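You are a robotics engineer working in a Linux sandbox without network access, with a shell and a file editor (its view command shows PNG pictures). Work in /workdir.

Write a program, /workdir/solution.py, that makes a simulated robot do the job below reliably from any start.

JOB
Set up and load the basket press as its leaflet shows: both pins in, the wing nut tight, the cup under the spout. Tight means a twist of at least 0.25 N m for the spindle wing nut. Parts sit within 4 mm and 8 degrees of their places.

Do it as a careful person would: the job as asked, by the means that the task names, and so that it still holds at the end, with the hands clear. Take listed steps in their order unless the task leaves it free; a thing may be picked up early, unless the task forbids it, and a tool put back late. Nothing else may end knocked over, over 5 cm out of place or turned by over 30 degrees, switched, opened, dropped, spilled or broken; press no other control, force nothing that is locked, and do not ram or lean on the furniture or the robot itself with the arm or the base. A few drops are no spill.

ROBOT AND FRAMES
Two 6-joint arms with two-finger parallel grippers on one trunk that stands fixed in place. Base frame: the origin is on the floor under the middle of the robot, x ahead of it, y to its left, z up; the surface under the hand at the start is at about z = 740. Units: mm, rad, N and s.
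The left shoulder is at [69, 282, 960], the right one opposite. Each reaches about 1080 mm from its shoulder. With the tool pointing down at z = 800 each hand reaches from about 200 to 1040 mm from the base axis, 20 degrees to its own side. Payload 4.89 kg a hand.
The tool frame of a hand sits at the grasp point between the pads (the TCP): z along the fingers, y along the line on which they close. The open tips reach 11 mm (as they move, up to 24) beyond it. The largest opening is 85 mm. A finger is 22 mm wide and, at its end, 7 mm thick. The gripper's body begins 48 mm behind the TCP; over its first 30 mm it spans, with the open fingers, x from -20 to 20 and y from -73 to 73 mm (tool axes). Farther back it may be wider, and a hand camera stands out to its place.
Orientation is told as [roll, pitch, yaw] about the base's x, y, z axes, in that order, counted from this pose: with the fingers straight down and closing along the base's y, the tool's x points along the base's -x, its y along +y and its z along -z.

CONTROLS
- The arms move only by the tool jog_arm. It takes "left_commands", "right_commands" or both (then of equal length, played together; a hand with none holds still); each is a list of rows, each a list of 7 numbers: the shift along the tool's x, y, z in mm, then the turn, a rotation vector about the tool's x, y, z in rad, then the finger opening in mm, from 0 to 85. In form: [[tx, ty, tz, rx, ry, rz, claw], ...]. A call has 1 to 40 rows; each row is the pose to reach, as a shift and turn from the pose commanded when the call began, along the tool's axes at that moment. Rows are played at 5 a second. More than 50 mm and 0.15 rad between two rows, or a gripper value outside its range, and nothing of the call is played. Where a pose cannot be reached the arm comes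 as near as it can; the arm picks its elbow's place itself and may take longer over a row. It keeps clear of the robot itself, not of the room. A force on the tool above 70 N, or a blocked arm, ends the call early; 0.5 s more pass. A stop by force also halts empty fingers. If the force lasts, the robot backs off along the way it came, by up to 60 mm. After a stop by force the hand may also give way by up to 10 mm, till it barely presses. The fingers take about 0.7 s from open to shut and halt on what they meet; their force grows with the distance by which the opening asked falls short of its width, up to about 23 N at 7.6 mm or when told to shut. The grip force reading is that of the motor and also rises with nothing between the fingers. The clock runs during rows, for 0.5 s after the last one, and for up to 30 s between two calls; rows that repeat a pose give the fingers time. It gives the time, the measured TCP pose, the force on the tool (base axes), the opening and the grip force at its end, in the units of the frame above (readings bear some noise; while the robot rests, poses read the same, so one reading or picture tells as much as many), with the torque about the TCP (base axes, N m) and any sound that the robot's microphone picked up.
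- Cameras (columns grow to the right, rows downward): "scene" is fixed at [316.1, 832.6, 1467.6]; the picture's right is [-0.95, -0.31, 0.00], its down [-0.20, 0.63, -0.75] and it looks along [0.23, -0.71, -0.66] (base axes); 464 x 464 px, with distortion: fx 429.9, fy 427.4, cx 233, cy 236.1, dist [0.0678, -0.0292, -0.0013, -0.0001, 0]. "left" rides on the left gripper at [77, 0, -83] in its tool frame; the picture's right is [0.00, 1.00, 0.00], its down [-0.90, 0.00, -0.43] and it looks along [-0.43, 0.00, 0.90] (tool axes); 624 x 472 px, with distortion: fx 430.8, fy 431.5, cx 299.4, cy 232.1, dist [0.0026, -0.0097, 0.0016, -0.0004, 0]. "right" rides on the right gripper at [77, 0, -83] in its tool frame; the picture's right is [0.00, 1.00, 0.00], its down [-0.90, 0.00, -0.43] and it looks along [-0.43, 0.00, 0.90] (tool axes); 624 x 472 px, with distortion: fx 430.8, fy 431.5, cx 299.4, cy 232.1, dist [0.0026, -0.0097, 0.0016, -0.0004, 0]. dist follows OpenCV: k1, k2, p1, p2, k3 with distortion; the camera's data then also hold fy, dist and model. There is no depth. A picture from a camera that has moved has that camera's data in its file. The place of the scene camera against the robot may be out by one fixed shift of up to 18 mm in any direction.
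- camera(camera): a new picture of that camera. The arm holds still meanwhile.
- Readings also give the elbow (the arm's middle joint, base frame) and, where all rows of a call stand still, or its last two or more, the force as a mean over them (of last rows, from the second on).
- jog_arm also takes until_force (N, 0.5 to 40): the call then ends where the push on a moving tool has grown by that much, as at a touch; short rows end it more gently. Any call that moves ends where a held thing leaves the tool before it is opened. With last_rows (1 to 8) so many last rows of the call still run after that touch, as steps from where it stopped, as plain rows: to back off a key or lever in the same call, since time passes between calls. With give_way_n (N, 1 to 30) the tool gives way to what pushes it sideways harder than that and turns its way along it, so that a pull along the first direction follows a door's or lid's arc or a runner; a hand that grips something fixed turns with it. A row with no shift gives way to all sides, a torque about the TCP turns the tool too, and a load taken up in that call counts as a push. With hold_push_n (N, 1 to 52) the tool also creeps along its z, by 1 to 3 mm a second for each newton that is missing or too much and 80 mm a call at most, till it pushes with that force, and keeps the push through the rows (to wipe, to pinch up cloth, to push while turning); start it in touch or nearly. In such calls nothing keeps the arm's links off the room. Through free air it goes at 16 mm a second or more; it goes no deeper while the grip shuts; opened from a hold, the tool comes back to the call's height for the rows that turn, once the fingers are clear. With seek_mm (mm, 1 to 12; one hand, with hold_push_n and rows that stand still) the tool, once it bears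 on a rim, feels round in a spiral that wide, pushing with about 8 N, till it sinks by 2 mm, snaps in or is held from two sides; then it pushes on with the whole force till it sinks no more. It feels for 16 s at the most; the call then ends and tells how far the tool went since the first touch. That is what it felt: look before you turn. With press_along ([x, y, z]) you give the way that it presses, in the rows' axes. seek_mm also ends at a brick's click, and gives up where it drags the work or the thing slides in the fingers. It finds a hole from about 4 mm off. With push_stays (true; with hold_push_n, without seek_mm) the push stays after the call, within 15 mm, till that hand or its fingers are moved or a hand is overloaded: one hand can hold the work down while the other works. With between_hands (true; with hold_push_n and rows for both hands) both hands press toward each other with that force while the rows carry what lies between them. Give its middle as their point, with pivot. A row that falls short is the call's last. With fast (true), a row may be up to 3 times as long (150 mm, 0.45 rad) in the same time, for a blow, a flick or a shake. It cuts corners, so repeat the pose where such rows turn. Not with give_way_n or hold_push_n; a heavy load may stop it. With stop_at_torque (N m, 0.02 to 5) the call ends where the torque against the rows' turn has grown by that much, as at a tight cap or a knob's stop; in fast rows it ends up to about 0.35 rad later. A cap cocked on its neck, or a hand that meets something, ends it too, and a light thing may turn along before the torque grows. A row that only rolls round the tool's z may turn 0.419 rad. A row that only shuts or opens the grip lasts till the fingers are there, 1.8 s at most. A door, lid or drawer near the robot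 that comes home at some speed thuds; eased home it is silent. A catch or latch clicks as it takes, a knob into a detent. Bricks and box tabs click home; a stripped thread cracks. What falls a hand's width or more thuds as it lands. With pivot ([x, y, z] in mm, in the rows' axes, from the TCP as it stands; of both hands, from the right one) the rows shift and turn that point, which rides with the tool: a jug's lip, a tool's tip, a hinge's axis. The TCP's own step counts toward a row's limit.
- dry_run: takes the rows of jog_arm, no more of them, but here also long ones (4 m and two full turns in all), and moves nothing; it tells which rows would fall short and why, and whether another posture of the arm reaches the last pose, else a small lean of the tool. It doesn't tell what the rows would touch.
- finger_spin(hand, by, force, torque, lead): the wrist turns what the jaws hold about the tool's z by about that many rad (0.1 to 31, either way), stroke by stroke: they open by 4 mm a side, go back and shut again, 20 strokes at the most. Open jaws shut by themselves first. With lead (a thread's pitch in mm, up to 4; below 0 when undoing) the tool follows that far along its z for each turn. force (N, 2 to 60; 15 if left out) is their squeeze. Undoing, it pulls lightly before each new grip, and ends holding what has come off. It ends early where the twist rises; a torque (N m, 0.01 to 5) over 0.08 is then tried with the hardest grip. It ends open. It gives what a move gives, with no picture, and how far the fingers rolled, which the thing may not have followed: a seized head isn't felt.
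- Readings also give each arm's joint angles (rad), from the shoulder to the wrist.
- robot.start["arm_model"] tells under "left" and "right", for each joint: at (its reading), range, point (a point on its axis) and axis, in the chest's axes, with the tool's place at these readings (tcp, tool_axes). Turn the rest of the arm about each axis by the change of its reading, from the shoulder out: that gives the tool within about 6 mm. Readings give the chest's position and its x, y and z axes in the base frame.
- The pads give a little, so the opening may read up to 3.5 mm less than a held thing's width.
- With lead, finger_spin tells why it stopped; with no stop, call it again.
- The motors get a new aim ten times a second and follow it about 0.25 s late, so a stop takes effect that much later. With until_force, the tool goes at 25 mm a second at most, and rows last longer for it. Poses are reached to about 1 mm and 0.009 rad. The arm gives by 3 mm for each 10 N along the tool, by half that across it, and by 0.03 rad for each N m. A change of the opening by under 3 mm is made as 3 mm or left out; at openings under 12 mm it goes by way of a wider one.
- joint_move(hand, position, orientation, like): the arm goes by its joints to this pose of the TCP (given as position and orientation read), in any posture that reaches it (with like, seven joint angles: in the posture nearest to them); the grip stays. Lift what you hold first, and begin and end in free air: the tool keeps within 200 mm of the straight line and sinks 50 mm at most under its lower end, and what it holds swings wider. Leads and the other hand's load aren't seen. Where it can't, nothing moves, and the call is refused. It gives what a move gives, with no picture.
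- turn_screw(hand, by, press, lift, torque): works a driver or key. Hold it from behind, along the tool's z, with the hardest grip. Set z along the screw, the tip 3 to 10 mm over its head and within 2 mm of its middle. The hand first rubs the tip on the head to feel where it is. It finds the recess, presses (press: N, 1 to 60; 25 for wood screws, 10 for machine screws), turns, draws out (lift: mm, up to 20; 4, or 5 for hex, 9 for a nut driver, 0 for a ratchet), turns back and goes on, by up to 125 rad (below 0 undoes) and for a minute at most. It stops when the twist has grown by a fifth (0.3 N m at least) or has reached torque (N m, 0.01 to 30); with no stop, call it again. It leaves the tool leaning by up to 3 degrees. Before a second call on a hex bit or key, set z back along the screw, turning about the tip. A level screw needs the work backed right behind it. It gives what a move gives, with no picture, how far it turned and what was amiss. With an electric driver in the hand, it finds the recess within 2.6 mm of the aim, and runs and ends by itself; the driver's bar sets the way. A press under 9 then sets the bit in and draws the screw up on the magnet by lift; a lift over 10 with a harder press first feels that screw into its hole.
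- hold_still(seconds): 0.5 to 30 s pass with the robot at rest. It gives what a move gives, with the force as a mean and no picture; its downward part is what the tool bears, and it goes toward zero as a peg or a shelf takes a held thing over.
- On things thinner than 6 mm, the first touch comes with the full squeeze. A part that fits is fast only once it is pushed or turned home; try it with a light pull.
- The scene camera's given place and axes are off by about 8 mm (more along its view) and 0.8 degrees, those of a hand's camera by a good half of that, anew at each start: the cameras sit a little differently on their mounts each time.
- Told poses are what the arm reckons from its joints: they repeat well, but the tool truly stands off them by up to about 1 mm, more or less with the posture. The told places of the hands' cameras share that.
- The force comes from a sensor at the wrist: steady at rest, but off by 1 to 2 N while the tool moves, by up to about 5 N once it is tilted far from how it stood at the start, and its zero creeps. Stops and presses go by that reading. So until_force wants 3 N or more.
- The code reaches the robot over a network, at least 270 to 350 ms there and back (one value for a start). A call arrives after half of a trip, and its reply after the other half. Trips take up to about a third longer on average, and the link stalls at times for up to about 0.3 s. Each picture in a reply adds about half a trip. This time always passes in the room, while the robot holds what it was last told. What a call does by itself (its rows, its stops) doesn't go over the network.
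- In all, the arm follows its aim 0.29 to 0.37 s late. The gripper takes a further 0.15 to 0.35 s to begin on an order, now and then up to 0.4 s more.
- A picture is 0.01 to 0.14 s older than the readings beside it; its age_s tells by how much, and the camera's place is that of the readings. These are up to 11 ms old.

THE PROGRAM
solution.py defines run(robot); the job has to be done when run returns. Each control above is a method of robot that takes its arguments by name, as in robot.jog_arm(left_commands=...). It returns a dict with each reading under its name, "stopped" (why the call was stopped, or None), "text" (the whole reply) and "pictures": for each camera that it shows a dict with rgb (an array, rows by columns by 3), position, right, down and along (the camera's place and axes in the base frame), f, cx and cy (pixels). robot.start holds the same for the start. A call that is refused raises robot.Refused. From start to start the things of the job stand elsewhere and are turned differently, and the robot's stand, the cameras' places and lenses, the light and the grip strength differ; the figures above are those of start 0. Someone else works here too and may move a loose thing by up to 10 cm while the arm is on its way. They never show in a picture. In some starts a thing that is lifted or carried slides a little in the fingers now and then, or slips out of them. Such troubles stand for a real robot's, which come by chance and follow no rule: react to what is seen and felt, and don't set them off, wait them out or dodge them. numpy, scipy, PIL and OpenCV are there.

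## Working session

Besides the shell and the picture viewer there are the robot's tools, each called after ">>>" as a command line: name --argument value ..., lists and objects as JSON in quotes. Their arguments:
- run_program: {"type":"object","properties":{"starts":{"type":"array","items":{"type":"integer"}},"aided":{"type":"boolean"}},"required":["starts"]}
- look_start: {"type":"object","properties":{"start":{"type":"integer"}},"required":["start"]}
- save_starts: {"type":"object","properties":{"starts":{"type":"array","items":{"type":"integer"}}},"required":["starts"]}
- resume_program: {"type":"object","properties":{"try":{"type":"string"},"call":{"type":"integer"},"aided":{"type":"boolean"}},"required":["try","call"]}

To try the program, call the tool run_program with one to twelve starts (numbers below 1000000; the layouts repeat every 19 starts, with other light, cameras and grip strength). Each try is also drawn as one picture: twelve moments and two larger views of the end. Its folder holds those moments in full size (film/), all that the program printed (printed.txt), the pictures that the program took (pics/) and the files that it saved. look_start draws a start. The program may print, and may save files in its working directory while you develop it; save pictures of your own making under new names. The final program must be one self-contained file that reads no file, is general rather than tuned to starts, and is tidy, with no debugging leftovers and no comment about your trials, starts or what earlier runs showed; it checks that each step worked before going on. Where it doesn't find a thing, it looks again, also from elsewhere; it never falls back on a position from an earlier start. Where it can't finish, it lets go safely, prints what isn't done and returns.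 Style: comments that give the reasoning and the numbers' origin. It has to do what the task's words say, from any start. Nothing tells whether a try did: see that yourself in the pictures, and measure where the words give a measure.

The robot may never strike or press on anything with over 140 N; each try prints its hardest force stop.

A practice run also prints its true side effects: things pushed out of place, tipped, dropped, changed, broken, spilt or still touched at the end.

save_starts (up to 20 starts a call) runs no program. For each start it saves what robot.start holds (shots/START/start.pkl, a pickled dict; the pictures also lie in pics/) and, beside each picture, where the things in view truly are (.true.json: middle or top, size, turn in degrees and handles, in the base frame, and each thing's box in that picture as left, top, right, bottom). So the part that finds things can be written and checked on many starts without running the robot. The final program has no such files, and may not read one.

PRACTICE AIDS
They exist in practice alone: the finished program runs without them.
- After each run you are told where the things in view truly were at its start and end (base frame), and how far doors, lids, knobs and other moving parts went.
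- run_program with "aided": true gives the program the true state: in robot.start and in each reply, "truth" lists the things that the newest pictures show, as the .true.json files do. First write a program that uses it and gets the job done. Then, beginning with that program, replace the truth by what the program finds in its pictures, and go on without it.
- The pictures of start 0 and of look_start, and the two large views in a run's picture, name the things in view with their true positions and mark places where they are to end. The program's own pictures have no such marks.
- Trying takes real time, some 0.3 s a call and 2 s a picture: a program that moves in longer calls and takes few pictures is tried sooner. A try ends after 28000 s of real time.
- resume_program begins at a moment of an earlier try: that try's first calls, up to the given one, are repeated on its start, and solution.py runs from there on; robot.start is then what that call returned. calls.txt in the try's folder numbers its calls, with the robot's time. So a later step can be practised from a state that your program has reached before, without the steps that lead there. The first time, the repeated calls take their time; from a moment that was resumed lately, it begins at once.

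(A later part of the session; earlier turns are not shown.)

```bash
cd /workdir && cat src/j_job.py
```

```text
# --------------------------------------------------------------------------------------
# The job: take each part, bring it to its place, and see that it sits there.
# --------------------------------------------------------------------------------------
class Wrench:
    """A hand that works the nut from straight above, holding its hub between the wings."""
    PITCH = 2.0
    CLEAR = 68.0  # this opening passes round the wings
    TWIST = 0.6  # N m: the 0.25 that is asked for, and twice the reading's chatter on top

    def __init__(self, arm, nut):
        self.arm, self.nut, self.hold = arm, nut, GRASPS[WING_NUT][0].tool
        self.level, self.roll = NUT_LEVEL, 0.0  # the nut's height, and the wrist's last joint

    def tool_at(self, level, roll):
        arm = self.arm
        for turn in (0, np.pi):
            joints = arm.kinematics.solve(arm.world.press.pose @ flat(z=level, yaw=turn) @ self.hold)
            if joints is not None:
                return arm.kinematics.tool(np.r_[joints[:5], -arm.outward * roll])
        raise Trouble("the wing nut is out of reach")

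    def room(self):
        try:
            return min(self.arm.room(self.tool_at(NUT_LEVEL + height, roll), self.CLEAR, [self.nut])
                       for height in (0, HOVER) for roll in np.arange(-1.6, 2.9, 0.4))
        except Trouble:
            return -np.inf

    def rolled(self, end):
        """Rolls from the present one to end; a row that only rolls may take 0.419 rad."""
        return np.linspace(self.roll, end, int(abs(end - self.roll) / 0.4) + 2)[1:]

    def stroke(self):
        """Up to half a turn with the nut; tells whether the twist rose."""
        def level(roll):
            return max(self.level - (roll - self.roll) * self.PITCH / (2 * np.pi), NUT_LEVEL)

        arm = self.arm
        arm.grip(0)
        stopped = arm.send([self.tool_at(level(roll), roll) for roll in self.rolled(np.pi / 2)], stop_at_torque=0.12)
        reached = -arm.outward * arm.joints[5] if stopped else np.pi / 2
        self.level, self.roll = level(reached), reached
        return bool(stopped)

    def pull_tight(self):
        """Turn on in small steps, each held still for a steady reading; tells whether it got tight.

        The hub slips in the pads till the wings bear on the fingers, some 0.45 rad on.
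        """
        arm, twists = self.arm, [0.0]
        while self.roll < 2.85 and min(twists[-2:]) < self.TWIST:
            self.roll += 0.05 if twists[-1] > self.TWIST / 2 else 0.1
            arm.send([self.tool_at(self.level, self.roll)] * 4)
            twists.append(arm.torque[2])
        arm.grip(WIDE)
        arm.send([arm.aim] * 3)
        return min(twists[-2:]) - arm.torque[2] > 0.8 * self.TWIST

    def screw_down(self, seen):
        """Work the nut from where it is seen, in the press's frame; tells whether it got tight."""
        arm, press = self.arm, self.arm.world.press.pose
        self.level = max(seen[2, 3], NUT_LEVEL)
        self.roll = wrap(yaw_of(inv(self.tool_at(self.level, 0)) @ press @ seen @ self.hold), np.pi)
        arm.line(self.tool_at(self.level + 40, self.roll), opening=self.CLEAR)
        tight = False
        if not arm.line(self.tool_at(self.level, self.roll), step=5, until_force=6):
            for _ in range(int(2 * (self.level - NUT_LEVEL) / self.PITCH) + 5):
                if self.stroke():
                    tight = self.pull_tight()
                    break
                arm.grip(self.CLEAR)
                arm.send([self.tool_at(self.level, roll) for roll in self.rolled(-np.pi / 2)])
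                self.roll = -np.pi / 2
        arm.rise(5, 15, 30, 45, 60)
        self.nut.pose = press @ flat(z=self.level)
        return tight


class Job(Bench):
    def __init__(self, robot):
        super().__init__(robot)
        self.places = leaflet()

    # ---- taking and laying down
    def choose(self, place):
        """The thing for a place, and the move that brings it there or onto the way there."""
        world = self.world
        loose = [thing for thing in world.things if thing.kind is place.kind and thing.place in (None, place)]
        if not loose:
            self.search(place.kind)
            return self.choose(place)
        loose = [thing for thing in loose if thing.place] or loose
        targets = [world.press.pose @ variant for variant in place.variants]
        (cost, move), thing = min(((direct_move(self.arms, thing, targets, place), thing) for thing in loose),
                                  key=lambda pair: pair[0][0])
        if cost < 5:
            return thing, move, True
        (detour, step), other = min(((way_round(self.arms, thing, targets, place, self.free_spots(thing)), thing)
                                     for thing in loose), key=lambda pair: pair[0][0])
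        if detour + 0.5 < cost:
            return other, step, False
        if move is None:
            raise Stuck(f"no grasp brings the {place.name} to its place")
        return thing, move, True

    def grasp(self, arm, thing, grasp):
        """Look at a thing once more and close the fingers on it."""
        self.world.failed.append(grasp)
        hover = thing.pose @ grasp.tool @ flat(z=-HOVER)
        views = []
        if thing.kind is BASKET_PIN or slant_of(hover @ arm.mount) > 0.7:
            views = self.look_round(arm, thing.middle, 190, 1, (-0.15, 0.2), hover)
        self.park(arm.other)
        arm.travel(hover, WIDE)
        views.append(arm.look())
        if thing.place:
            self.measure(thing.place, views)
        else:
            self.see_again(thing, views)
        if taking_cost(arm, thing, grasp) == np.inf:
            raise Trouble(f"the {thing.kind.name} needs another grasp")
        tool = thing.pose @ grasp.tool
        arm.line(tool @ flat(z=-50), step=12, opening=grasp.opening)
        if arm.line(tool, step=5, until_force=6) and gap(arm.tool, tool)[0] > 2.5:
            arm.line(tool @ flat(z=-HOVER))
            raise Surprise(thing.middle, f"the fingers met something on the way to the {thing.kind.name}")
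        arm.grip(0)
        if not grasp.width - 5 < arm.opening < grasp.width + 4:
            arm.grip(grasp.opening)
            arm.line(tool @ flat(z=-HOVER))
            raise Surprise(thing.middle, f"the {thing.kind.name} is not between the pads")
        arm.held, arm.hold, arm.grasp = thing, inv(arm.tool) @ thing.pose, grasp
        self.world.failed.pop()

    def take(self, arm, thing, grasp):
        self.grasp(arm, thing, grasp)
        height = 90
        if thing.place:
            height = max(height, self.world.table + SPINDLE_TOP + 18 - thing.pose[2, 3])
            arm.line(shifted(arm.aim, self.world.press.pose[:3, :3] @ thing.place.entry + UP), step=3)
            thing.place.thing = thing.place = None
        arm.rise(3, 8, 16, *np.linspace(28, height, int(height / 17)))
        self.see_hold(arm)

    def see_hold(self, arm):
        """Take a picture and fit the held thing in it; returns the view.

        Its distance from the camera hardly shows and is kept as it was. If it is seen to have
        slid or swung between the pads, it has gone the way that its weight pulls it.
        """
        thing, view = arm.held, arm.look()
        pads = arm.tool @ flat(z=tip_reach(arm.opening) - 8)
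        sight = unit(pads[:3, 3] - view.eye)

        def fitted(way, spread):
            x, _, z = way @ pads[:3, :3]
            return fit(thing.shape, thing.pose, [view], spread, axes=pads @ pose(turn=(0, np.arctan2(x, z), 0)))

        still = fitted(sight, (0.8, 0.8, 0.05, 0.015, 0.03, 0.02))
        slid = fitted(-UP, (0.6, 0.8, 6, 0.03, 0.25, 0.05))
        shown = abs((apply(slid[0], thing.shape.middle) - thing.middle) @ np.cross(sight, pads[:3, 1]))
        changed = shown > 1.8 and slid[1] > still[1] - 0.03 or gap(slid[0], still[0])[1] > 0.05 and slid[1] > still[1] + 0.08
        T, support = slid if changed or still[1] < SEEN else still
        if support < SEEN:
            raise Trouble(f"the {thing.kind.name} does not lie in the fingers as it should")
        arm.hold, thing.pose = inv(arm.tool) @ T, T
        return view

    def best_target(self, arm, targets, place=None):
        """The target to which the held thing is best brought, as it lies in the fingers now."""
        grasp = copy.copy(arm.grasp)
        grasp.tool = inv(arm.hold)
        target = cheapest((0.002 * rank, T, functools.partial(giving_cost, arm, arm.held, grasp, T, place))
                          for rank, T in enumerate(targets))[1]
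        if target is None:
            raise Trouble(f"the {arm.held.kind.name} cannot be set down as it is held")
        return target

    def touch_down(self, arm, tool, force=4):
        """Lower the held thing till it stands; returns how much higher than planned that was."""
        arm.line(shifted(tool, -4 * UP), step=2, until_force=force)
        return arm.tool[2, 3] - tool[2, 3]

    def let_go(self, arm, height=60):
        arm.held = None
        arm.grip(arm.grasp.release)
        arm.rise(4, 10, *np.linspace(20, height, int(height / 25) + 1))

    def lay_down(self, arm, target):
        """Set the held thing down on the table."""
        thing = arm.held
        arm.travel(shifted(target, 80 * UP) @ inv(arm.hold))
        with contextlib.suppress(Trouble):  # if it cannot be seen, the touch tells the height
            self.see_hold(arm)
        if not arm.line(shifted(target, 12 * UP) @ inv(arm.hold), step=5, until_force=6):
            self.touch_down(arm, target @ inv(arm.hold))
        self.let_go(arm)
        thing.pose = target

    def put_aside(self, arm):
        self.lay_down(arm, self.best_target(arm, self.free_spots(arm.held)))

    # ---- setting in
    def set_in(self, arm, place, target):
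        """Bring the held thing to its place and let go of it there; returns the tool's pose there."""
        world, thing = self.world, arm.held
        targets = sorted((world.press.pose @ variant for variant in place.variants), key=lambda T: gap(T, target)[1])
        variant = inv(world.press.pose) @ self.best_target(arm, targets, place)

        def tool_at(press, height, entry=1):
            T = release_pose(world, place, press @ shifted(variant, entry * place.entry), arm.hold, arm.grasp.width)
            return shifted(T, height * UP) @ inv(arm.hold)

        def line_up(height):
            views = [self.see_hold(arm)]
            press = self.see_press(views)
            if place.kind is BASKET_PIN:
                for half in self.places[:2]:
                    with contextlib.suppress(Lost):
                        self.measure(half, views)
            self.best_target(arm, [world.press.pose @ variant], place)
            arm.line(tool_at(press, height), step=10)
            return press

        bottom = apply(tool_at(world.press.pose, 0) @ arm.hold, thing.shape.points)[:, 2].min() - world.table
        above, near = SPINDLE_TOP + 18 - bottom, max(0.0, place.mouth + 6 - bottom)
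        arm.travel(tool_at(world.press.pose, above))
        for _ in range(3):
            try:
                if not arm.line(tool_at(line_up(above), near), step=5, until_force=6):
                    press = line_up(near)
                    if self.seat(arm, place, tool_at(press, 0), tool_at(press, 0, 0)):
                        break
            except Trouble:
                if arm.held:
                    arm.line(shifted(arm.aim, (tool_at(world.press.pose, above) - arm.aim)[2, 3] * UP), step=15)
                raise
            arm.line(shifted(arm.aim, (tool_at(world.press.pose, 0) - arm.aim)[:3, 3] * (1, 1, 0) + 2 * UP), step=3)
            arm.line(tool_at(world.press.pose, above), step=15)
        else:
            raise Surprise(world.press.middle, f"the {place.name} does not go into its place")
        if place.thread:
            self.start_thread(arm)
        tool, thing.place, place.thing = arm.aim, place, thing
        self.let_go(arm, max(60, SPINDLE_TOP + 40 + world.table - arm.tool[2, 3]))
        if not place.thread:
            thing.pose = world.press.pose @ variant
        return tool

    def seat(self, arm, place, beside, tool):
        """The last few mm; tells whether the held thing got to its place."""
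        if place.drop:
            return not arm.line(tool, step=3, until_force=5)
        if place.entry.any():
            if arm.line(shifted(beside, 4 * UP), step=2, until_force=5):
                return False
            arm.line(shifted(tool, 4 * UP), step=2, until_force=5)
            tool = shifted(tool, (arm.aim - tool)[:3, 3] * (1, 1, 0))
        if place.kind is BASKET_PIN:
            return self.thread_pin(arm, tool)
        return self.touch_down(arm, tool, 7 if place.mouth == SPINDLE_TOP else 4) < 3

    def thread_pin(self, arm, tool):
        """Lower the held pin through both lugs into the post; tells whether it went in.

        The point goes into each lug's hole where that is seen, and draws the lug along to the next.
        """
        post, path = (tool @ arm.hold)[:3, 3], []
        for half, depths in ((self.places[1], (-4, 6)), (self.places[0], (6, 13.5))):
            holes = apply(half.thing.pose, [(0, -POST_Y, 0), (0, POST_Y, 0)])
            aside = min((holes - post) * (1, 1, 0), key=np.linalg.norm)
            path += [shifted(tool, aside + (PIN_SHAFT - depth) * UP) for depth in depths]
        path = [arm.aim, *path, shifted(tool, (PIN_SHAFT - 13.5) * UP), shifted(tool, -8 * UP)]
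        rows = [T for A, B in zip(path, path[1:]) for T in steps(A, B, 1.5)]
        # The post begins 15 mm down. A pin that is 5 mm into it finds the rest of its way alone;
        # one that meets nothing at all has missed the lugs.
        return bool(arm.send(rows, until_force=7)) and arm.tool[2, 3] - tool[2, 3] < PIN_SHAFT - 20

    def measure(self, place, views):
        """Fit the part in a place against the press; returns its pose in the press's frame."""
        world, thing = self.world, place.thing
        press = self.see_press(views)
        turns = np.arange(10) * np.pi / 10 if place.thread else [0.0]  # the nut's wings may point anywhere
        close, wide = (max((fit(thing.shape, thing.pose @ flat(yaw=turn), views, spread, world.bulk([thing]))
                            for turn in turns), key=lambda pair: pair[1])
                       for spread in ((1.5, 1.5, 0.8, 0.01, 0.01, 0.04), (4, 4, 4, 0.08, 0.08, 0.15)))
        T, support = wide if wide[1] > close[1] + 0.05 else close
        if support < SEEN:
            raise Lost(thing, f"the {place.name} is not seen in its place")
        thing.pose = world.press.pose @ inv(press) @ T
        return inv(press) @ T

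    def sits(self, place, views):
        """Whether a part sits well in its place; a doubt is settled by views from other sides."""
        # The job allows 4 mm and 0.14 rad. The halves have to be closer, for the lugs to meet.
        limits = (2.5, 0.03) if place.kind in (BLACK_HALF, SILVER_HALF) else (3.0, 0.1)
        with contextlib.suppress(Lost):
            if np.less(place.error(self.measure(place, views)), limits).all():
                return True
        views = views + self.look_at(place.thing.middle, 230, 2)
        return np.less(place.error(self.measure(place, views)), limits).all()

    # ---- the wing nut
    def start_thread(self, arm):
        """Turn the held nut onto the first thread under a light push, so that it stays."""
        axis = self.world.press.pose
        turns = [axis @ flat(yaw=-turn) @ inv(axis) @ arm.aim for turn in np.linspace(0, FIRST_TURN, 12)[1:]]
        arm.send(turns, hold_push_n=4, press_along=arm.downward())

    def tighten(self, place):
        """Run the nut down and pull it tight; returns views of it."""
        nut = place.thing
        wrenches = [Wrench(arm, nut) for arm in sorted(self.arms, key=lambda arm: gap(arm.tool, nut.pose)[0])]
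        wrench = next((wrench for wrench in wrenches if wrench.room() > 1), None)
        if wrench is None:
            raise Stuck("there is no room to turn the wing nut")
        tight = False
        for _ in range(4):
            views = self.visit(wrench.arm, wrench.tool_at(NUT_LEVEL + HOVER, 0))
            if tight:
                return views
            seen = self.measure(place, views)
            if np.hypot(*seen[:2, 3]) > 3.5 or tilt_of(seen) > 0.12:
                raise Trouble("the wing nut is not square on the spindle")
            tight = wrench.screw_down(seen)
        raise Stuck("the wing nut does not come tight")

    # ---- the whole
    def attempt(self, place):
        """One try at a step of the leaflet; tells whether the step is over."""
        if not (place.thread and place.thing):
            thing, (arm, grasp, target), direct = self.choose(place)
            self.take(arm, thing, grasp)
            if not direct:
                self.lay_down(arm, self.best_target(arm, [target] + self.free_spots(thing)))
                return False
            tool = self.set_in(arm, place, target)
        views = self.tighten(place) if place.thread else (
            self.visit(arm, tool @ flat(z=-HOVER - 20)) or self.look_at(place.thing.middle, 230, 1))
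        place.done = self.sits(place, views)
        return place.done or place.drop or place.thread > 0

    def fill(self, place):
        """Do a step of the leaflet, and try it anew as long as something goes amiss."""
        doubts = []  # points round which the table may have changed
        self.world.failed.clear()
        for _ in range(10):
            try:
                for arm in self.arms:
                    if arm.held:
                        self.put_aside(arm)
                while doubts:
                    self.review(doubts.pop())
                if self.attempt(place):
                    return
            except Trouble as trouble:
                print(f"{place.name}: {trouble}")
                if isinstance(trouble, Surprise):
                    doubts.append(trouble.point)
                if isinstance(trouble, Lost):
                    self.world.things.remove(trouble.thing)
                    if trouble.thing.place:
                        trouble.thing.place.thing, trouble.thing.place.done = None, False
        raise Stuck(f"the {place.name} did not get into its place")

    def withdraw(self):
        """Set down what is still held, and take both hands away."""
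        for arm in self.arms:
            with contextlib.suppress(Trouble):
                if arm.held:
                    self.put_aside(arm)
            with contextlib.suppress(Trouble):
                if not arm.held:
                    self.park(arm)


def run(robot):
    job = Job(robot)
    try:
        job.survey()
        for place in job.places:
            job.fill(place)
    except (Stuck, Trouble, robot.Refused) as reason:
        print(f"Stopped: {reason}")
    job.withdraw()
    undone = [place.name for place in job.places if not place.done]
    print("Not done: " + ", ".join(undone) if undone else "The press is set up and loaded.")
```

```bash
cd /workdir && cat dev/build.py dev/ed.py dev/wrap.py dev/L.py dev/t9.py dev/t10.py dev/t11.py dev/x_drop.py
```

```text
import sys,glob,base64,zlib,argparse,os
p=argparse.ArgumentParser(); p.add_argument('--last',type=int,default=99); p.add_argument('--resume'); p.add_argument('--first',type=int,default=0)
p.add_argument('--verbose',action='store_true'); p.add_argument('--final',action='store_true'); p.add_argument('--nolog',action='store_true'); p.add_argument('--extra'); a=p.parse_args()
s=''.join(open(f).read() for f in sorted(glob.glob('/workdir/src/[a-z]_*.py')))
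if not a.final:
    R=''
    if a.resume:
        import pickle
        b=open(f'/workdir/runs/{a.resume}/state{a.first}.pkl','rb').read(); R=base64.b64encode(zlib.compress(b)).decode(); print('resume at call',pickle.loads(b)['calls'])
    s+=f'\n\nFIRST={a.first}; LAST={a.last}; VERBOSE={a.verbose}; KEEP={not a.nolog}\nRESUME={R!r}\n'+open('/workdir/dev/wrap.py').read()
    if a.extra: s+=open(a.extra).read()
compile(s,'solution.py','exec'); open('/workdir/solution.py','w').write(s)
def sub(p,a,b,n=1):
    p=p if '/' in p else [f for f in __import__('glob').glob(f'/workdir/src/{p}_*.py')][0]
    s=open(p).read(); assert a in s,(p,a); open(p,'w').write(s.replace(a,b,n))
def span(p,a,z,b):
    """replace from the start of a up to (not including) z"""
    p=p if '/' in p else [f for f in __import__('glob').glob(f'/workdir/src/{p}_*.py')][0]
    s=open(p).read(); i=s.index(a); j=s.index(z,i+1) if z else len(s); open(p,'w').write(s[:i]+b+s[j:])


# ---------------- development wrapper (never part of the final file) ----------------
import pickle, time as _time, traceback, base64, zlib, os
np.set_printoptions(precision=2, suppress=True, linewidth=200)
LOG = []; TRUTH = {}; STATE = dict(calls=0, clock=0)
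class Spy:
    def __init__(s, r): s.r = r; s.start = r.start; s.Refused = r.Refused
    def __getattr__(s, name):
        def call(**k):
            rep = getattr(s.r, name)(**k); STATE['calls'] += 1
            STATE['clock'] = rep.get('clock', STATE['clock'])
            if rep.get('truth') is not None and name == 'camera': TRUTH['now'] = rep['truth']
            LOG.append((name, k, {a: b for a, b in rep.items() if a != 'text' or rep.get('stopped')}))
            if name != 'camera':
                side = 'left' if 'left_commands' in k or k.get('hand') == 'left' else 'right'
                snd = [l for l in rep['text'].splitlines() if 'sound' in l.lower() or 'heard' in l.lower()]
                if rep['stopped'] or snd or VERBOSE:
                    say('   ', name, side, len(k.get(side + '_commands', ())), {a: b for a, b in k.items() if 'commands' not in a}, np.array(rep[side + '_position']), 'F', np.array(rep[side + '_force']), 'T', np.array(rep[side + '_wrist_torque']), 'op', rep[side + '_opening'], rep[side + '_grasp_force'], (rep['stopped'] or '')[:70], *snd)
            return rep
        return call
_print = print; TRACE = open('trace.txt', 'w')
def say(*a): _print(' '.join(' '.join(map(str, (f"[{STATE['calls']} {STATE['clock']:.0f}s]", *a))).replace('np.float64', '').replace('array', '').split()), file=TRACE, flush=True)
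def print(*a): _print(*a); say('PRINT', *a)
def brief(T): return f"{T[:3,3]} {np.degrees(turn_of(T))}"
NAMES = {id(k.shape): k.name for k in STOCK}; NAMES[id(PRESS)] = 'press'; NAMES[id(EASEL)] = 'easel'
FITS = []; QUIET = [False]
_fit = fit
def fit(shape, guess, views, spread, others=(), axes=None):
    T, s = _fit(shape, guess, views, spread, others, axes)
    if views and not QUIET[0] and not (shape is NUT and s < 0.5 and len(others)):
        say('  fit', NAMES.get(id(shape)), f'{len(views)}v sup {s:.2f} moved', apply(T, shape.middle) - apply(guess, shape.middle), np.degrees(turn_of(T @ inv(guess))))
        v = views[0]; im = np.clip(v.image, 0, 255).astype(np.uint8)[..., ::-1].copy()
        pts = apply(T, shape.points[shape.seen_from(apply(inv(T), v.eye))]); pts = pts[v.shows(pts, others)]
        for p in np.rint(v.project(pts)).astype(int): im[p[1], p[0]] = (0, 255, 0)
        cv2.imwrite(f"fit_{STATE['calls']:03d}_{len(FITS):03d}_{NAMES.get(id(shape),'x').split()[-1]}.png", im); FITS.append(1)
    return T, s
def quiet(cls, name):
    f = getattr(cls, name)
    def g(*a, **k):
        old = QUIET[0]; QUIET[0] = True
        try: return f(*a, **k)
        finally: QUIET[0] = old
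    setattr(cls, name, g)
quiet(Bench, 'survey'); quiet(Chart, 'find')
_calibrate = calibrate
def calibrate(press, views, reaches):
    P, s = _calibrate(press, views, reaches)
    say('calibrate', len(views), f'sup {s:.2f}', brief(P), [(l.offset[:3, 3], l.zeros * 1000) for l in dict.fromkeys(v.lens for v in views)])
    return P, s
_find = Chart.find
def find(self, kind, others):
    r = _find(self, kind, others); say('  find', kind.name, [(round(q, 2), apply(T, kind.shape.middle).round()) for q, T in r[:3]]); return r
Chart.find = find
def traced(cls, name, show):
    f = getattr(cls, name, None)
    if f is None: return
    def g(*a, **k):
        t = _time.process_time(); r = f(*a, **k); say(name, show(a, r), f'({_time.process_time()-t:.1f}s)'); return r
    setattr(cls, name, g)
traced(Job, 'choose', lambda a, r: f"{a[1].name}: at {r[0].middle.round()} {r[1][0].side} w{r[1][1].width} cost {r[1][1].cost:.2f} lean {np.degrees(np.arccos(-(r[0].pose@r[1][1].tool)[2,2])):.0f} G {brief(r[1][1].tool)} direct {r[2]}")
traced(Job, 'take', lambda a, r: f"opening {a[1].opening} squeeze {a[1].squeeze} force {a[1].force}")
traced(Job, 'touch_down', lambda a, r: f"{r:.2f} force {a[1].force}")
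def truth_of(thing):
    key = thing.kind.name.split()[-1] if 'hooped' not in thing.kind.name else thing.kind.name.split()[0]
    c = [t for t in TRUTH.get('now', []) if key in t['name'] and ('pin block' not in t['name'])]
    if not c: return ''
    t = min(c, key=lambda t: np.linalg.norm(thing.middle - t['centre'])); return f"ERR {(thing.middle - t['centre']).round(1)} TRUE {t['centre']} yaw {t['yaw']} tilt {t['tilt']}"
traced(Job, 'measure', lambda a, r: f"{a[1].name} {brief(inv(a[1].pose) @ r)} err {a[1].error(r)[0]:.1f}mm {np.degrees(a[1].error(r)[1]):.1f}deg " + truth_of(a[1].thing))
traced(Job, 'sits', lambda a, r: f"{a[1].name} {r}")
traced(Job, 'seat', lambda a, r: f"{a[2].name} {r}")
traced(Job, 'see_again', lambda a, r: f"{a[1].middle} " + truth_of(a[1]))
traced(Job, 'see_hold', lambda a, r: f"{a[1].held.middle} slide {brief(a[1].hold @ a[1].grasp.tool)} " + truth_of(a[1].held))
traced(Job, 'thread_pin', lambda a, r: f"{r} left {a[1].tool[2,3]-a[2][2,3]:.1f} force {a[1].force}")
traced(Job, 'review', lambda a, r: f"{a[1]}")
traced(Job, 'search', lambda a, r: f"{a[1].name}")
traced(Wrench, 'pull_tight', lambda a, r: f'{r} level {a[0].level:.1f} ' + str([l[2][a[0].arm.side + '_wrist_torque'][2] for l in LOG[-14:]]))
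traced(Job, 'put_aside', lambda a, r: "")
traced(Bench, 'survey', lambda a, r: [(t.middle.round(), round(np.degrees(yaw_of(t.pose @ inv(EASEL_REST))))) for t in a[0].world.things if t.shape is EASEL])
def dump_state(job):
    kinds = list(STOCK); w = job.world
    return dict(table=w.table, things=[(kinds.index(t.kind) if t.kind else 'P' if t.shape is PRESS else 'E', t.pose, t.margin, job.places.index(t.place) if t.place else None) for t in w.things],
                lens=[(vars(a.lens), a.mount) for a in job.arms], plan=[x.astype(np.float32) for x in job.floor_plan], calls=STATE['calls'], start={k: v for k, v in job.arms[0].robot.start.items() if k in ('arm_model', 'chest position', 'chest axes')})
def load_state(job, S):
    kinds = list(STOCK); w = job.world; w.table = S['table']; w.unseen = 0; w.things = []
    for k, T, m, p in S['things']:
        t = Thing(PRESS if k == 'P' else EASEL if k == 'E' else kinds[k].shape, T, None if isinstance(k, str) else kinds[k], m)
        if p is not None: t.place = job.places[p]; job.places[p].thing = t; t.place.done = True
        w.things.append(t)
    w.press = w.things[0]; job.floor_plan = S['plan']; STATE['calls'] = S['calls']
    for a, (l, mount) in zip(job.arms, S['lens']): vars(a.lens).update(l); a.mount = mount
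_run = run
def run(robot):
    robot = Spy(robot); t0 = _time.time()
    class Stop(BaseException): pass
    _fill, _survey = Job.fill, Job.survey
    def fill(job, place, *a):
        k = job.places.index(place)
        if k < FIRST: return
        if k > LAST: raise Stop
        job.arms[0].send([job.arms[0].aim])
        pickle.dump(dump_state(job), open(f'state{k}.pkl', 'wb')); say('=====', k, place.name, f'real {_time.time()-t0:.0f}s')
        return _fill(job, place, *a)
    Job.fill = fill
    if RESUME:
        S = pickle.loads(zlib.decompress(base64.b64decode(RESUME)))
        pic = dict(rgb=np.zeros((8, 8, 3)), f=1, cx=0, cy=0, right=(1, 0, 0), down=(0, 1, 0), along=(0, 0, 1), position=(0, 0, 0))
        robot.start = {**robot.start, **S['start'], 'pictures': dict(left=pic, right=pic)}
        Job.survey = lambda job: load_state(job, S)
    try: _run(robot)
    except Stop: pass
    except Exception: print(traceback.format_exc()[-1500:])
    finally:
        say(f'end, real {_time.time()-t0:.0f}s cpu {_time.process_time():.0f}s')
        if KEEP: pickle.dump((robot.start, LOG), open('log.pkl', 'wb'))
# load the sources into one namespace, plus helpers for offline work
import pickle,glob,json,sys,time,os
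for _f in sorted(glob.glob('/workdir/src/[a-z]_*.py')): exec(compile(open(_f).read(),_f,'exec'))
np.set_printoptions(precision=2,suppress=True,linewidth=170)
Z66=np.zeros((6,6))
def load_survey(n):
    L=pickle.load(open(f'/workdir/dev/surv/{n}.pkl','rb'))
    lens={s:Lens() for s in('left','right','scene')}
    views=[View(l['pic'],lens[l['side']],Z66,[(FINGER,l['tool']@T) for T in finger_poses(85)] if 'tool' in l else []) for l in L]
    truth={}
    for f in glob.glob(f'/workdir/shots/{n}/pics/*.true.json'):
        for t in json.load(open(f))['things']: truth[(t['name'],tuple(t['centre']))]=t
    for l in L:
        for t in l['truth'] or []: truth[(t['name'],tuple(t['centre']))]=t
    return views,lens,list(truth.values())
def draw(view,items,scale=1):
    im=cv2.resize(np.clip(view.image,0,255).astype(np.uint8)[...,::-1],None,fx=scale,fy=scale,interpolation=cv2.INTER_CUBIC).copy()
    for shape,T in items:
        idx=shape.seen_from(apply(inv(T),view.eye))
        for p in view.project(apply(T,shape.points[idx])):
            if abs(p).max()<5000: cv2.circle(im,tuple(np.rint((p+.5)*scale-.5).astype(int).tolist()),0 if scale<2 else 1,(0,255,0),-1)
    return im
def tile(ims,cols,out='/workdir/view/a.png',scale=1):
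    h=max(i.shape[0] for i in ims); w=max(i.shape[1] for i in ims)
    M=np.zeros((-(-len(ims)//cols)*h,cols*w,3),np.uint8)
    for k,i in enumerate(ims): r,c=divmod(k,cols); M[r*h:r*h+i.shape[0],c*w:c*w+i.shape[1]]=i
    if scale!=1: M=cv2.resize(M,None,fx=scale,fy=scale,interpolation=cv2.INTER_AREA)
    cv2.imwrite(out,M)
def calibrated_survey(n):
    views,lens,truth=load_survey(n)
    P,offs=pickle.load(open('/workdir/dev/surv/cal.pkl','rb'))[n]
    for k in lens: lens[k].offset=offs[k]
    return views,lens,truth,P
def true_pose(t):
    x,y,z=t['centre']; a=np.radians(t['yaw']); n=t['name']
    if 'half' in n and 'board' not in n: return flat(x,y,740,a+np.pi/2)@flat(-26)
    if 'bag' in n: return flat(x,y,740,a+np.pi/2)@flat(-25.5)
    if 'board' in n: return flat(x,y,740,a+np.pi/2)@flat(-25.5)
    if n=='press block': return flat(x,y,740,a-np.pi/2)
    if n=='basket pin': return flat(x,y,z,a-np.pi/2)@pose(turn=(0,np.pi/2,0))@flat(z=7)
    return flat(x,y,740,a)
class _R: pass
def run_views(name,fresh=False):
    """Every picture of a run as a View (with .call .truth .side .tool .opening), the arms, and the press pose."""
    s,L=pickle.load(open(f'/workdir/runs/{name}/log.pkl','rb')); r=_R(); r.start=s; w=World(740.)
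    arms={k:Arm(r,k,w) for k in('left','right')}; arms['left'].other,arms['right'].other=arms['right'],arms['left']
    out=[]
    for i,(n,k,rep) in enumerate(L):
        if n=='camera':
            a=arms[k['camera']]; v=View(rep['pictures'][a.side],a.lens,a.screws,a.fingers()+a.other.fingers())
            v.call,v.truth,v.side,v.told_tool,v.opening=i+1,rep.get('truth'),a.side,a.told,a.opening; out.append(v)
        else:
            for a in arms.values(): a.note(rep)
    f=f'/workdir/runs/{name}/cal.pkl'
    if fresh or not os.path.exists(f):
        V=out[:22]; learn_wood(V[:12],740); P=Chart(V[:12],*AREA,740).matches(THE_PRESS)[0]; P=fit(PRESS,P,V[:12],(5,5,0.01,1e-5,1e-5,0.04))[0]
        P,s1=calibrate(P,V[:12],(6,3,1.5)); P,s2=calibrate(P,V,(4,2,1,0)); pickle.dump((P,s1,s2,[vars(a.lens) for a in arms.values()]),open(f,'wb'))
    P,s1,s2,ls=pickle.load(open(f,'rb'))
    for a,l in zip(arms.values(),ls): vars(a.lens).update(l)
    for v in out: v.tool=v.lens.correction(v.screws)@v.told_tool
    return out,arms,P,(s1,s2)
exec(open('/workdir/dev/L.py').read())
KS={'silver-hooped basket half':SILVER_HALF,'black-hooped basket half':BLACK_HALF,
'mash bag':MASH_BAG,'half-moon board':HALF_MOON,'thrust plate':THRUST_PLATE,
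'spindle wing nut':WING_NUT,'must cup':MUST_CUP,'basket pin':BASKET_PIN,'pin block':PIN_HOLDER,'press block':PRESS_BLOCK}
class RR: pass
def make(n):
    views,lens,truth,P=calibrated_survey(n); P[2,3]=740
    r=RR(); r.start=pickle.load(open(f'/workdir/shots/{n}/start.pkl','rb'))
    w=World(740.); w.unseen=0; w.press=Thing(PRESS,P); w.things=[w.press]
    for t in truth:
        if 'leaflet' in t['name']: w.things.append(Thing(EASEL,flat(*t['centre'][:2],740,np.radians(t['yaw']+90))@EASEL_REST,margin=3))
        elif t['name'] in KS:
            T=true_pose(t)
            if t['name']=='basket pin': T[2,3]=747
            w.things.append(Thing(KS[t['name']].shape,T,KS[t['name']]))
    arms=[Arm(r,s,w) for s in('left','right')]; arms[0].other,arms[1].other=arms[1],arms[0]
    return w,arms
if __name__=='__main__':
  for n in map(int,sys.argv[1:]):
    w,arms=make(n); P=w.press.pose; line=f'{n}:'; t0=time.time()
    for pl in leaflet():
        c=[(direct_move(arms,t,[P@v for v in pl.variants],pl),t) for t in w.things if t.kind is pl.kind and not t.place]
        (cost,ch),t=min(c,key=lambda x:x[0][0])
        t.place=pl
        if ch:
            lean=np.degrees(np.arccos(-(t.pose@ch[1].tool)[2,2]))
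            line+=f" {pl.name.split()[-1][:3]}:{ch[0].side[0]}{cost:.1f}/{lean:.0f}"
        else: line+=f" {pl.name.split()[-1].upper()}:NONE"
        t.pose=ch[2] if ch else P@pl.pose
    print(line,round(time.time()-t0),flush=True)
from_t9=open("/workdir/dev/t9.py").read(); exec(from_t9[:from_t9.rindex("if __na"+"me__")])
def make_job(n):
    w,arms=make(n); j=Job.__new__(Job); j.world,j.arms,j.places=w,arms,leaflet()
    f=f'/workdir/dev/surv/plan{n}.pkl'
    if not os.path.exists(f):
        views,lens,truth,P=calibrated_survey(n); views=[v for v in views if v.lens is not lens['scene']]; learn_wood(views,740)
        pickle.dump(Chart(views,*AREA,740,[(t.shape,t.pose) for t in w.things if t.shape is EASEL]).bare(),open(f,'wb'))
    j.floor_plan=pickle.load(open(f,'rb')); return j
if __name__=='__main__':
  for n in map(int,sys.argv[1:]):
    j=make_job(n); P=j.world.press.pose; line=f'{n}:'; t0=time.time()
    for pl in j.places:
        line+=f" {pl.name.split()[-1][:3]}:"
        for k in range(3):
            try: t,(arm,g,T),direct=j.choose(pl)
            except Stuck: t=[t for t in j.world.things if t.kind is pl.kind and not t.place][-1]; line+=f'STUCK{t.middle.round()}'; T=P@pl.pose; break
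            line+=f"{arm.side[0]}{taking_cost(arm,t,g):.1f}/{np.degrees(slant_of(t.pose@g.tool)):.0f}"
            if direct: break
            t.pose=T; line+='>'
        t.place=pl; t.pose=T
    print(line,round(time.time()-t0),flush=True)
_s=open("/workdir/dev/t10.py").read(); exec(_s[:_s.rindex("if __na"+"me__")])
def stage(n,k):
    j=make_job(n); P=j.world.press.pose
    for pl in j.places[:k]:
        t=[t for t in j.world.things if t.kind is pl.kind and not t.place][0]; t.place=pl; pl.thing=t; t.pose=P@pl.pose
    return j
def parts(arm,T,opening,ignore=()):
    q=arm.kinematics.solve(T,0.12)
    if q is None: return 'noIK'
    h=moved(T,gripper_balls(round(opening))); w,l=arm.kinematics.balls(q); b=h[h[:,3]>8]; W=arm.world
    return dict(tab=h[:,2].min()-740,self=ball_gap(b,l),hand=W.clearance(b,ignore),wrist=W.clearance(w,ignore),links=W.clearance(l,ignore),fing=W.clearance(h[h[:,3]<=8],ignore,table=False))
if __name__=='__main__':
  for n,k,c in ((1,2,(751,-79)),(17,2,(741,-26)),(6,2,(680,-109)),(14,2,(548,-293)),(18,2,(685,-320)),(5,2,(925,-478)),(12,11,(944,-166)),(2,6,(1047,39)),(2,6,(979,-188))):
    j=stage(n,k); t=min((t for t in j.world.things if t.kind and not t.place),key=lambda t:np.hypot(*(t.middle[:2]-c))); t0=time.time()
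    G=spare_grasps(t,740)+GRASPS[t.kind]
    R=sorted(((g.cost+taking_cost(a,t,g),i,a.side) for a in j.arms for i,g in enumerate(G)))
    print(n,t.kind.name,len(G),'feasible',sum(r[0]<np.inf for r in R),[(round(r[0],1),G[r[1]].width,G[r[1]].opening,r[2],round(np.degrees(slant_of(t.pose@G[r[1]].tool)))) for r in R[:3]],round(time.time()-t0))
    if R[0][0]==np.inf:
        B=sorted(((a.room(t.pose@g.tool,g.opening),i,a.side,a) for a in j.arms for i,g in enumerate(G)),key=lambda x:-x[0])
        for b in B[:3]:
            g=G[b[1]]; T=t.pose@g.tool; print('   ',b[:3],g.width,round(np.degrees(slant_of(T))),parts(b[3],T,g.opening),[round(b[3].room(U,o,(t,)),1) for U,o in ((T@flat(z=-55),g.opening),(T@flat(z=-85),85),(shifted(T,100*UP),g.width))])

_real_fill = Job.fill
RNG = []
def x_fill(job, place):
    k = job.places.index(place); w = job.world; L, R = job.arms
    if not RNG: RNG.append(np.random.default_rng(int(abs(L.lens.offset[0, 3]) * 1e5)))
    rng = RNG[0]; loaded = w.press.pose[1, 3] > 80
    if k == 0:
        try:
            job.park(L); R.travel(flat(760, -150, 1050) @ TOOL_DOWN, WIDE)
            e, f = R.kinematics.chain(R.joints)[:2]
            for T in (L.aimed((e + 3 * f) / 4, 480, -1.3, 1.0), L.aimed((e + 3 * f) / 4, 520, -1.0, 0.7)):
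                try: L.travel(T, WIDE); L.look(); say('ARMPIC')
                except Trouble as t: say('no armpic', t)
            job.park(L)
            for rows in ([[0, 0, 10, 0, 0, 0, 85]], [[-200, 0, 0, 0, 0, 0, 85], [-600, 0, 0, 0, 0, 0, 85]], [[0, 0, 0, 1.3, 0, 0, 85]], [[0, 0, 0, -1.3, 0, 0, 85]]):
                r = R.robot.r.dry_run(right_commands=rows); STATE['calls'] += 1; LOG.append(('camera0', {}, {})); say('DRY', r)
        except Trouble as t: say('x', t)
        # drag test
        try:
            b = min((t for t in w.things if t.kind is HALF_MOON), key=lambda t: -t.middle[0])
            top = apply(b.pose, (24, 0, 14))
            opts = [(a.room(shifted(T, 3 * UP), 0) + a.room(shifted(T, (-30, 0, 3)), 0), a, T) for a in job.arms for h in (-0.6, -0.3, 0, 0.3, 0.6) for f in (0, np.pi)
                    for T in [flat(*top, h) @ TOOL_DOWN @ pose(turn=(0, -0.85, 0)) @ pose((-11, 0, -24.7)) @ flat(yaw=f)] if (T[0, 2] > 0)] or \
                   [(a.room(shifted(T, 3 * UP), 0) + a.room(shifted(T, (-30, 0, 3)), 0), a, T) for a in job.arms for h in (-0.6, -0.3, 0, 0.3, 0.6) for f in (0, np.pi)
                    for T in [flat(*top, h) @ TOOL_DOWN @ pose(turn=(0, 0.85, 0)) @ pose((11, 0, -24.7)) @ flat(yaw=f)]]
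            c, a, T = max(opts, key=lambda o: o[0]); say('DRAG', c, a.side, b.middle, brief(T), T[:3, 2])
            job.park(a.other); a.travel(shifted(T, 50 * UP), 0); a.look(); say(truth_of(b))
            say(a.line(shifted(T, -5 * UP), step=4, until_force=4), a.tool[:3, 3] - T[:3, 3], a.force)
            a.send(steps(a.aim, shifted(a.aim, (-30, 0, 0)), 5), hold_push_n=6, press_along=a.downward()); say(a.tool[:3, 3] - T[:3, 3], a.force)
            a.rise(5, 15, 30, 50); a.look(); say('DRAGGED', truth_of(b)); job.review(b.middle)
        except Trouble as t: say('x', t)
    if loaded and k < 2: return _real_fill(job, place)
    if k in (3, 7): return
    try:
        loose = [t for t in w.things if t.kind is place.kind and not t.place and not hasattr(t, 'dropped')]
        c, arm, g, thing = min(((g.cost + taking_cost(a, t, g), a, g, t) for t in loose for a in job.arms for g in GRASPS[place.kind][:36]), key=lambda o: o[0])
        job.take(arm, thing, g)
        spots = job.free_spots(thing)
        for _ in range(60):
            p = w.press.pose[:3, 3] + np.r_[rng.uniform(-150, 60), rng.uniform(-130, 130), 0] if rng.random() < 0.3 else spots[rng.integers(len(spots))][:3, 3]
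            P = pose(p + rng.uniform(130, 260) * UP, level(rng.uniform(0, 7)) * rng.uniform(0.5, 2.2)) @ flat(yaw=rng.uniform(0, 7)) @ pose(-thing.shape.middle)
            T = P @ inv(arm.hold)
            if arm.room(T, WIDE, [thing]) > 20 and slant_of(T) < 1.5 and abs(T[2, 1]) < 0.6 and w.clearance(moved(P, thing.balls()), [thing]) > 20: break
        arm.travel(T); arm.held = None; arm.grip(WIDE); arm.send([arm.aim] * 5)
        w.things.remove(thing); w.unseen = 82
        pickle.dump(dump_state(job), open(f'drop{k}.pkl', 'wb'))
        views = job.look_at(np.array([*p[:2], w.table]), 400, 3); w.unseen = 0
        thing.pose = pose(p); key = thing.kind.name.split()[-1] if 'hooped' not in thing.kind.name else thing.kind.name.split()[0]
        c = [t for l in LOG[-8:] for t in l[2].get('truth') or [] if key in t['name'] and 'pin block' not in t['name']]
        t = min(c, key=lambda t: np.linalg.norm(p - t['centre'])) if c else None
        say('DROP', k, thing.kind.name, p, t and (t['centre'], t['yaw'], t['tilt']))
        if t: thing.pose = pose(np.array(t['centre']) - thing.shape.middle); thing.dropped = True; thing.margin = 15; w.things.append(thing)
    except (Trouble, ValueError) as t:
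        say('x', t)
        for a in job.arms:
            if a.held: a.held = None; a.grip(WIDE)
Job.fill = x_fill
```

```bash
cd /workdir && cat dev/slips.py; python dev/slips.py 016 | cut -c1-220; grep -h "measure .*\(bag\|board\)" runs/016_*/trace.txt | cut -c1-170
```

```text
import pickle,sys,glob,re,numpy as np
np.set_printoptions(precision=0,suppress=True,linewidth=200)
for d in sorted(glob.glob(f'/workdir/runs/{sys.argv[1]}*')):
    try: tr=open(d+'/trace.txt').read().splitlines()
    except: continue
    s=None
    for l in tr:
        if 'slipped' in l:
            if s is None: s,L=pickle.load(open(d+'/log.pkl','rb'))
            i=int(l[1:].split()[0]); n,k,r=L[i-1]; side='left' if 'left_commands' in k else 'right'
            j=i
            while not (L[j-1][0]=='jog_arm' and len(L[j-1][1].get(side+'_commands',()))==2): j-=1
            prev=[x for x in L[:i-1] if x[0]!='camera'][-1][2]
            key=l.split(': the ')[1].split(' slipped')[0].replace('-hooped half','-hooped')
            T=[(t['centre'],t['yaw'],t['tilt']) for x in L[i:i+12] for t in x[2].get('truth') or [] if key in t['name'] and 'pin block' not in t['name']]
            p=np.array(r[side+'_position']); T=sorted(T,key=lambda t:np.linalg.norm(np.array(t[0][:2])-p[:2]))[:1]
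            print(d[-11:],key,'calls after grip',i-j,'dt %.1f'%(r['clock']-L[j-1][2]['clock']),'rows',len(k[side+'_commands']),'from',np.array(prev[side+'_position']),'at',p,(r['stopped'] or '')[:60],'->',T, [x for x in r.get('text','').splitlines() if 'ound' in x or 'eard' in x])
016_start38 press block calls after grip 3 dt 5.8 rows 15 from [364.  51. 855.] at [502.  32. 962.] stopped in row 8 (left hand): the held thing left the tool;  -> [([431.0, 40.0, 753.0], 148.0, 180)] ['heard: thud']
016_start42 black-hooped calls after grip 1 dt 2.5 rows 8 from [710. 366. 822.] at [710. 366. 912.] stopped in row 8 (left hand): the held thing left the tool;  -> [([754.0, 344.0, 776.0], 57.0, 0)] []
016_start42 mash bag calls after grip 3 dt 5.0 rows 4 from [410. 234. 884.] at [409. 233. 875.]  -> [([412.0, 261.0, 766.0], -88.0, 0)] []
016_start42 press block calls after grip 3 dt 5.3 rows 16 from [400.  33. 855.] at [482.  18. 951.] stopped in row 6 (left hand): the held thing left the tool;  -> [([460.0, 21.0, 751.0], 58.0, 90)] ['heard: thud']
016_start46 half-moon board calls after grip 1 dt 2.1 rows 8 from [321. -99. 765.] at [ 321. -100.  820.] stopped in row 6 (left hand): the held thing left the tool;  -> [([323.0, -74.0, 747.0], 83.0, 0)] []
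016_start48 pin calls after grip 3 dt 5.3 rows 34 from [450. -36. 858.] at [494. -28. 874.] stopped in row 6 (left hand): the held thing left the tool;  -> [([478.0, -59.0, 747.0], -162.0, 90)] ['heard: thud']
016_start53 half-moon board calls after grip 1 dt 1.8 rows 8 from [ 651. -344.  768.] at [ 649. -344.  801.] stopped in row 5 (right hand): the held thing left the tool; -> [([605.0, -340.0, 747.0], 160.0, 0)] []
[165 461s] measure back mash bag [1.35 2.07 0.1 ] [-0.03 0.03 -2.71] err 1.6mm 2.7deg ERR [-0.3 -0.2 -0.3] TRUE [662.0, 61.0, 832.0] yaw -93.0 tilt 0 (0.2s)
[184 502s] measure front mash bag [-0.01 1.61 0.17] [-0.02 -0.01 -1.99] err 0.8mm 2.0deg ERR [ 0.7 0.2 -0.2] TRUE [609.0, 59.0, 832.0] yaw 88.0 tilt 0 (0.2s)
[204 551s] measure back board [0.58 0.79 0.12] [0.03 0.02 1.71] err 1.7mm 1.7deg ERR [ 0.1 0.5 -0.3] TRUE [661.0, 61.0, 865.0] yaw -88.0 tilt 0 (0.2s)
[224 603s] measure front board [-0.36 -1.07 -0.12] [-0.02 0.01 0.03] err 1.1mm 0.0deg ERR [-0.1 -0. -0.5] TRUE [610.0, 61.0, 865.0] yaw 90.0 tilt 0 (0.2s)
[151 422s] measure back mash bag [-0.87 -1.48 1.54] [ 0.42 -0.55 -2.7 ] err 3.6mm 2.8deg ERR [-0.3 0. 1.3] TRUE [659.0, 107.0, 832.0] yaw -93.0 tilt 0 (0.2s)
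[155 432s] measure back mash bag [-0.79 -1.55 1.72] [ 0.39 -0.54 -2.73] err 3.7mm 2.8deg ERR [-0.2 -0.1 1.5] TRUE [659.0, 107.0, 832.0] yaw -93.0 tilt 0 (0.4s)
[210 584s] measure back mash bag [-1.49 -0.11 0.03] [ 0.01 -0.04 0.3 ] err 1.5mm 0.3deg ERR [-0.2 -0.1 -0.4] TRUE [659.0, 10.0, 832.0] yaw -91.0 tilt 0 (0.2s)
[289 756s] measure front mash bag [ 0.52 -0.94 0.07] [0.01 0. 0.55] err 0.9mm 0.5deg ERR [ 0.1 -0.3 -0.4] TRUE [609.0, 11.0, 832.0] yaw 91.0 tilt 0 (0.2s)
[308 804s] measure back board [-1.42 0.21 0.68] [0.06 0.04 1.59] err 1.8mm 1.6deg ERR [ 0. -0.2 0.2] TRUE [659.0, 11.0, 865.0] yaw -88.0 tilt 0 (0.2s)
[327 841s] measure front board [ 1.16 -1.23 0.03] [-0.02 0.05 0.91] err 1.4mm 0.9deg ERR [-0.8 -0.2 -0.4] TRUE [609.0, 11.0, 865.0] yaw 91.0 tilt 0 (0.2s)
[208 606s] measure back mash bag [-1.88 -0.14 0.15] [-0. -0.06 0.05] err 1.9mm 0.1deg ERR [ 1.3 0.3 -0.2] TRUE [658.0, 60.0, 832.0] yaw -90.0 tilt 0 (0.2s)
[227 646s] measure front mash bag [ 1.8 -2.04 0.14] [ 0.03 0.06 -0.56] err 2.9mm 0.6deg ERR [ 0.7 -0.3 -0.3] TRUE [608.0, 63.0, 832.0] yaw 88.0 tilt 0 (0.2s)
[246 692s] measure back board [-0.63 1.5 0.17] [ 0.02 0.01 -0.32] err 1.5mm 0.3deg ERR [ 0.8 0.8 -0.2] TRUE [660.0, 61.0, 865.0] yaw -90.0 tilt 0 (0.2s)
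[266 737s] measure front board [ 0.52 -0.24 0.44] [-0.02 0.04 -0.92] err 0.9mm 0.9deg ERR [0.8 0. 0. ] TRUE [609.0, 61.0, 865.0] yaw 89.0 tilt 0 (0.2s)
[190 514s] measure back mash bag [-0.78 1.24 0.13] [-0.02 -0.02 -1.19] err 1.1mm 1.2deg ERR [-0. -0.7 -0.3] TRUE [660.0, 111.0, 832.0] yaw -91.0 tilt 0 (0.2s)
[217 570s] measure front mash bag [ 0.13 -0.43 0.11] [ 0.02 0.01 -0.65] err 0.7mm 0.6deg ERR [ 0.9 -0.6 -0.3] TRUE [609.0, 111.0, 832.0] yaw 89.0 tilt 0 (0.2s)
[250 663s] measure back board [-0.56 0.84 0.6 ] [0.04 0.05 0.88] err 1.5mm 0.9deg ERR [ 0.4 -0.2 0.2] TRUE [660.0, 111.0, 865.0] yaw -89.0 tilt 0 (0.2s)
[269 700s] measure front board [ 0.72 -1.87 0.37] [-0.05 0.04 -1.13] err 2.5mm 1.1deg ERR [ 0.2 -1. -0. ] TRUE [609.0, 113.0, 865.0] yaw 89.0 tilt 0 (0.2s)
[264 752s] measure back mash bag [-0.73 1.33 0.1 ] [-0.03 -0.03 -2.26] err 0.8mm 2.3deg ERR [-1.6 -1. -0.1] TRUE [710.0, 11.0, 832.0] yaw -92.0 tilt 0 (0.2s)
[291 807s] measure front mash bag [-0.44 -1.07 0.13] [ 0.02 -0.02 -0.82] err 1.5mm 0.8deg ERR [-1.1 -0.9 -0.1] TRUE [660.0, 12.0, 832.0] yaw 89.0 tilt 0 (0.2s)
[310 854s] measure back board [-0.55 1.51 0.36] [0.04 0.03 1.13] err 2.1mm 1.1deg ERR [-1.2 -0.4 0.1] TRUE [710.0, 12.0, 865.0] yaw -89.0 tilt 0 (0.2s)
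[329 898s] measure front board [ 0.59 -1.41 0.19] [-0.02 0.03 -0.25] err 1.6mm 0.3deg ERR [-1.3 -0.9 -0.1] TRUE [659.0, 12.0, 865.0] yaw 90.0 tilt 0 (0.2s)
[151 405s] measure back mash bag [-1.46 0.95 2.54] [ 0.2 0.29 -2.89] err 2.8mm 2.9deg ERR [-1. -0.8 1.9] TRUE [759.0, 59.0, 832.0] yaw -93.0 tilt 0 (0.2s)
[274 674s] measure front mash bag [0.35 0.1 0.16] [-0. 0.01 -0.61] err 0.4mm 0.6deg ERR [-0.7 -1.2 -0.3] TRUE [709.0, 60.0, 832.0] yaw 89.0 tilt 0 (0.2s)
[294 722s] measure back board [ 0.85 -0.81 -0.1 ] [-0.04 0.03 -3.19] err 2.4mm 3.2deg ERR [-0.7 -1.6 -0.6] TRUE [761.0, 58.0, 865.0] yaw -93.0 tilt 0 (0.2s)
[314 770s] measure front board [1.38 1.26 0.6 ] [0.07 0.04 1.08] err 2.3mm 1.1deg ERR [-0.9 -1.1 0.1] TRUE [708.0, 58.0, 865.0] yaw 91.0 tilt 0 (0.2s)
[166 473s] measure back mash bag [-0.56 -1.69 0.06] [ 0.03 -0.01 -0.17] err 1.9mm 0.2deg ERR [ 0.3 0.6 -0.3] TRUE [660.0, 8.0, 832.0] yaw -91.0 tilt 0 (0.2s)
[185 515s] measure front mash bag [-1.83 0.45 0.04] [ 0. -0.07 -0.9 ] err 1.9mm 0.9deg ERR [ 0. 0.3 -0.3] TRUE [612.0, 10.0, 832.0] yaw 89.0 tilt 0 (0.2s)
[204 553s] measure back board [-0.15 1.07 0.1 ] [ 0.03 -0. -0.18] err 1.0mm 0.2deg ERR [ 0.9 0.3 -0.3] TRUE [660.0, 11.0, 865.0] yaw -90.0 tilt 0 (0.2s)
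[236 633s] measure front board [-0.53 -0.98 -0.39] [-0.13 0.03 -0.23] err 1.3mm 0.3deg ERR [ 0.5 0.5 -0.8] TRUE [610.0, 11.0, 865.0] yaw 90.0 tilt 0 (0.2s)
[161 441s] measure back mash bag [-1.58 0.24 0.05] [-0. -0.06 -0.42] err 1.6mm 0.4deg ERR [ 0.3 -0.7 -0.3] TRUE [708.0, 60.0, 832.0] yaw -92.0 tilt 0 (0.2s)
[240 614s] measure front mash bag [ 2.2 -0.85 0.21] [0. 0.08 0.08] err 2.4mm 0.1deg ERR [-0. -0.9 -0.2] TRUE [657.0, 61.0, 832.0] yaw 90.0 tilt 0 (0.2s)
[259 657s] measure back board [-0.39 1.33 0.32] [0.03 0.02 1.02] err 1.9mm 1.0deg ERR [-0.3 -1. -0.1] TRUE [710.0, 62.0, 865.0] yaw -89.0 tilt 0 (0.2s)
[278 700s] measure front board [-0.03 -1.13 0.03] [-0.01 0.03 0.44] err 0.9mm 0.4deg ERR [-0.9 -0.8 -0.3] TRUE [660.0, 61.0, 865.0] yaw 90.0 tilt 0 (0.2s)
```

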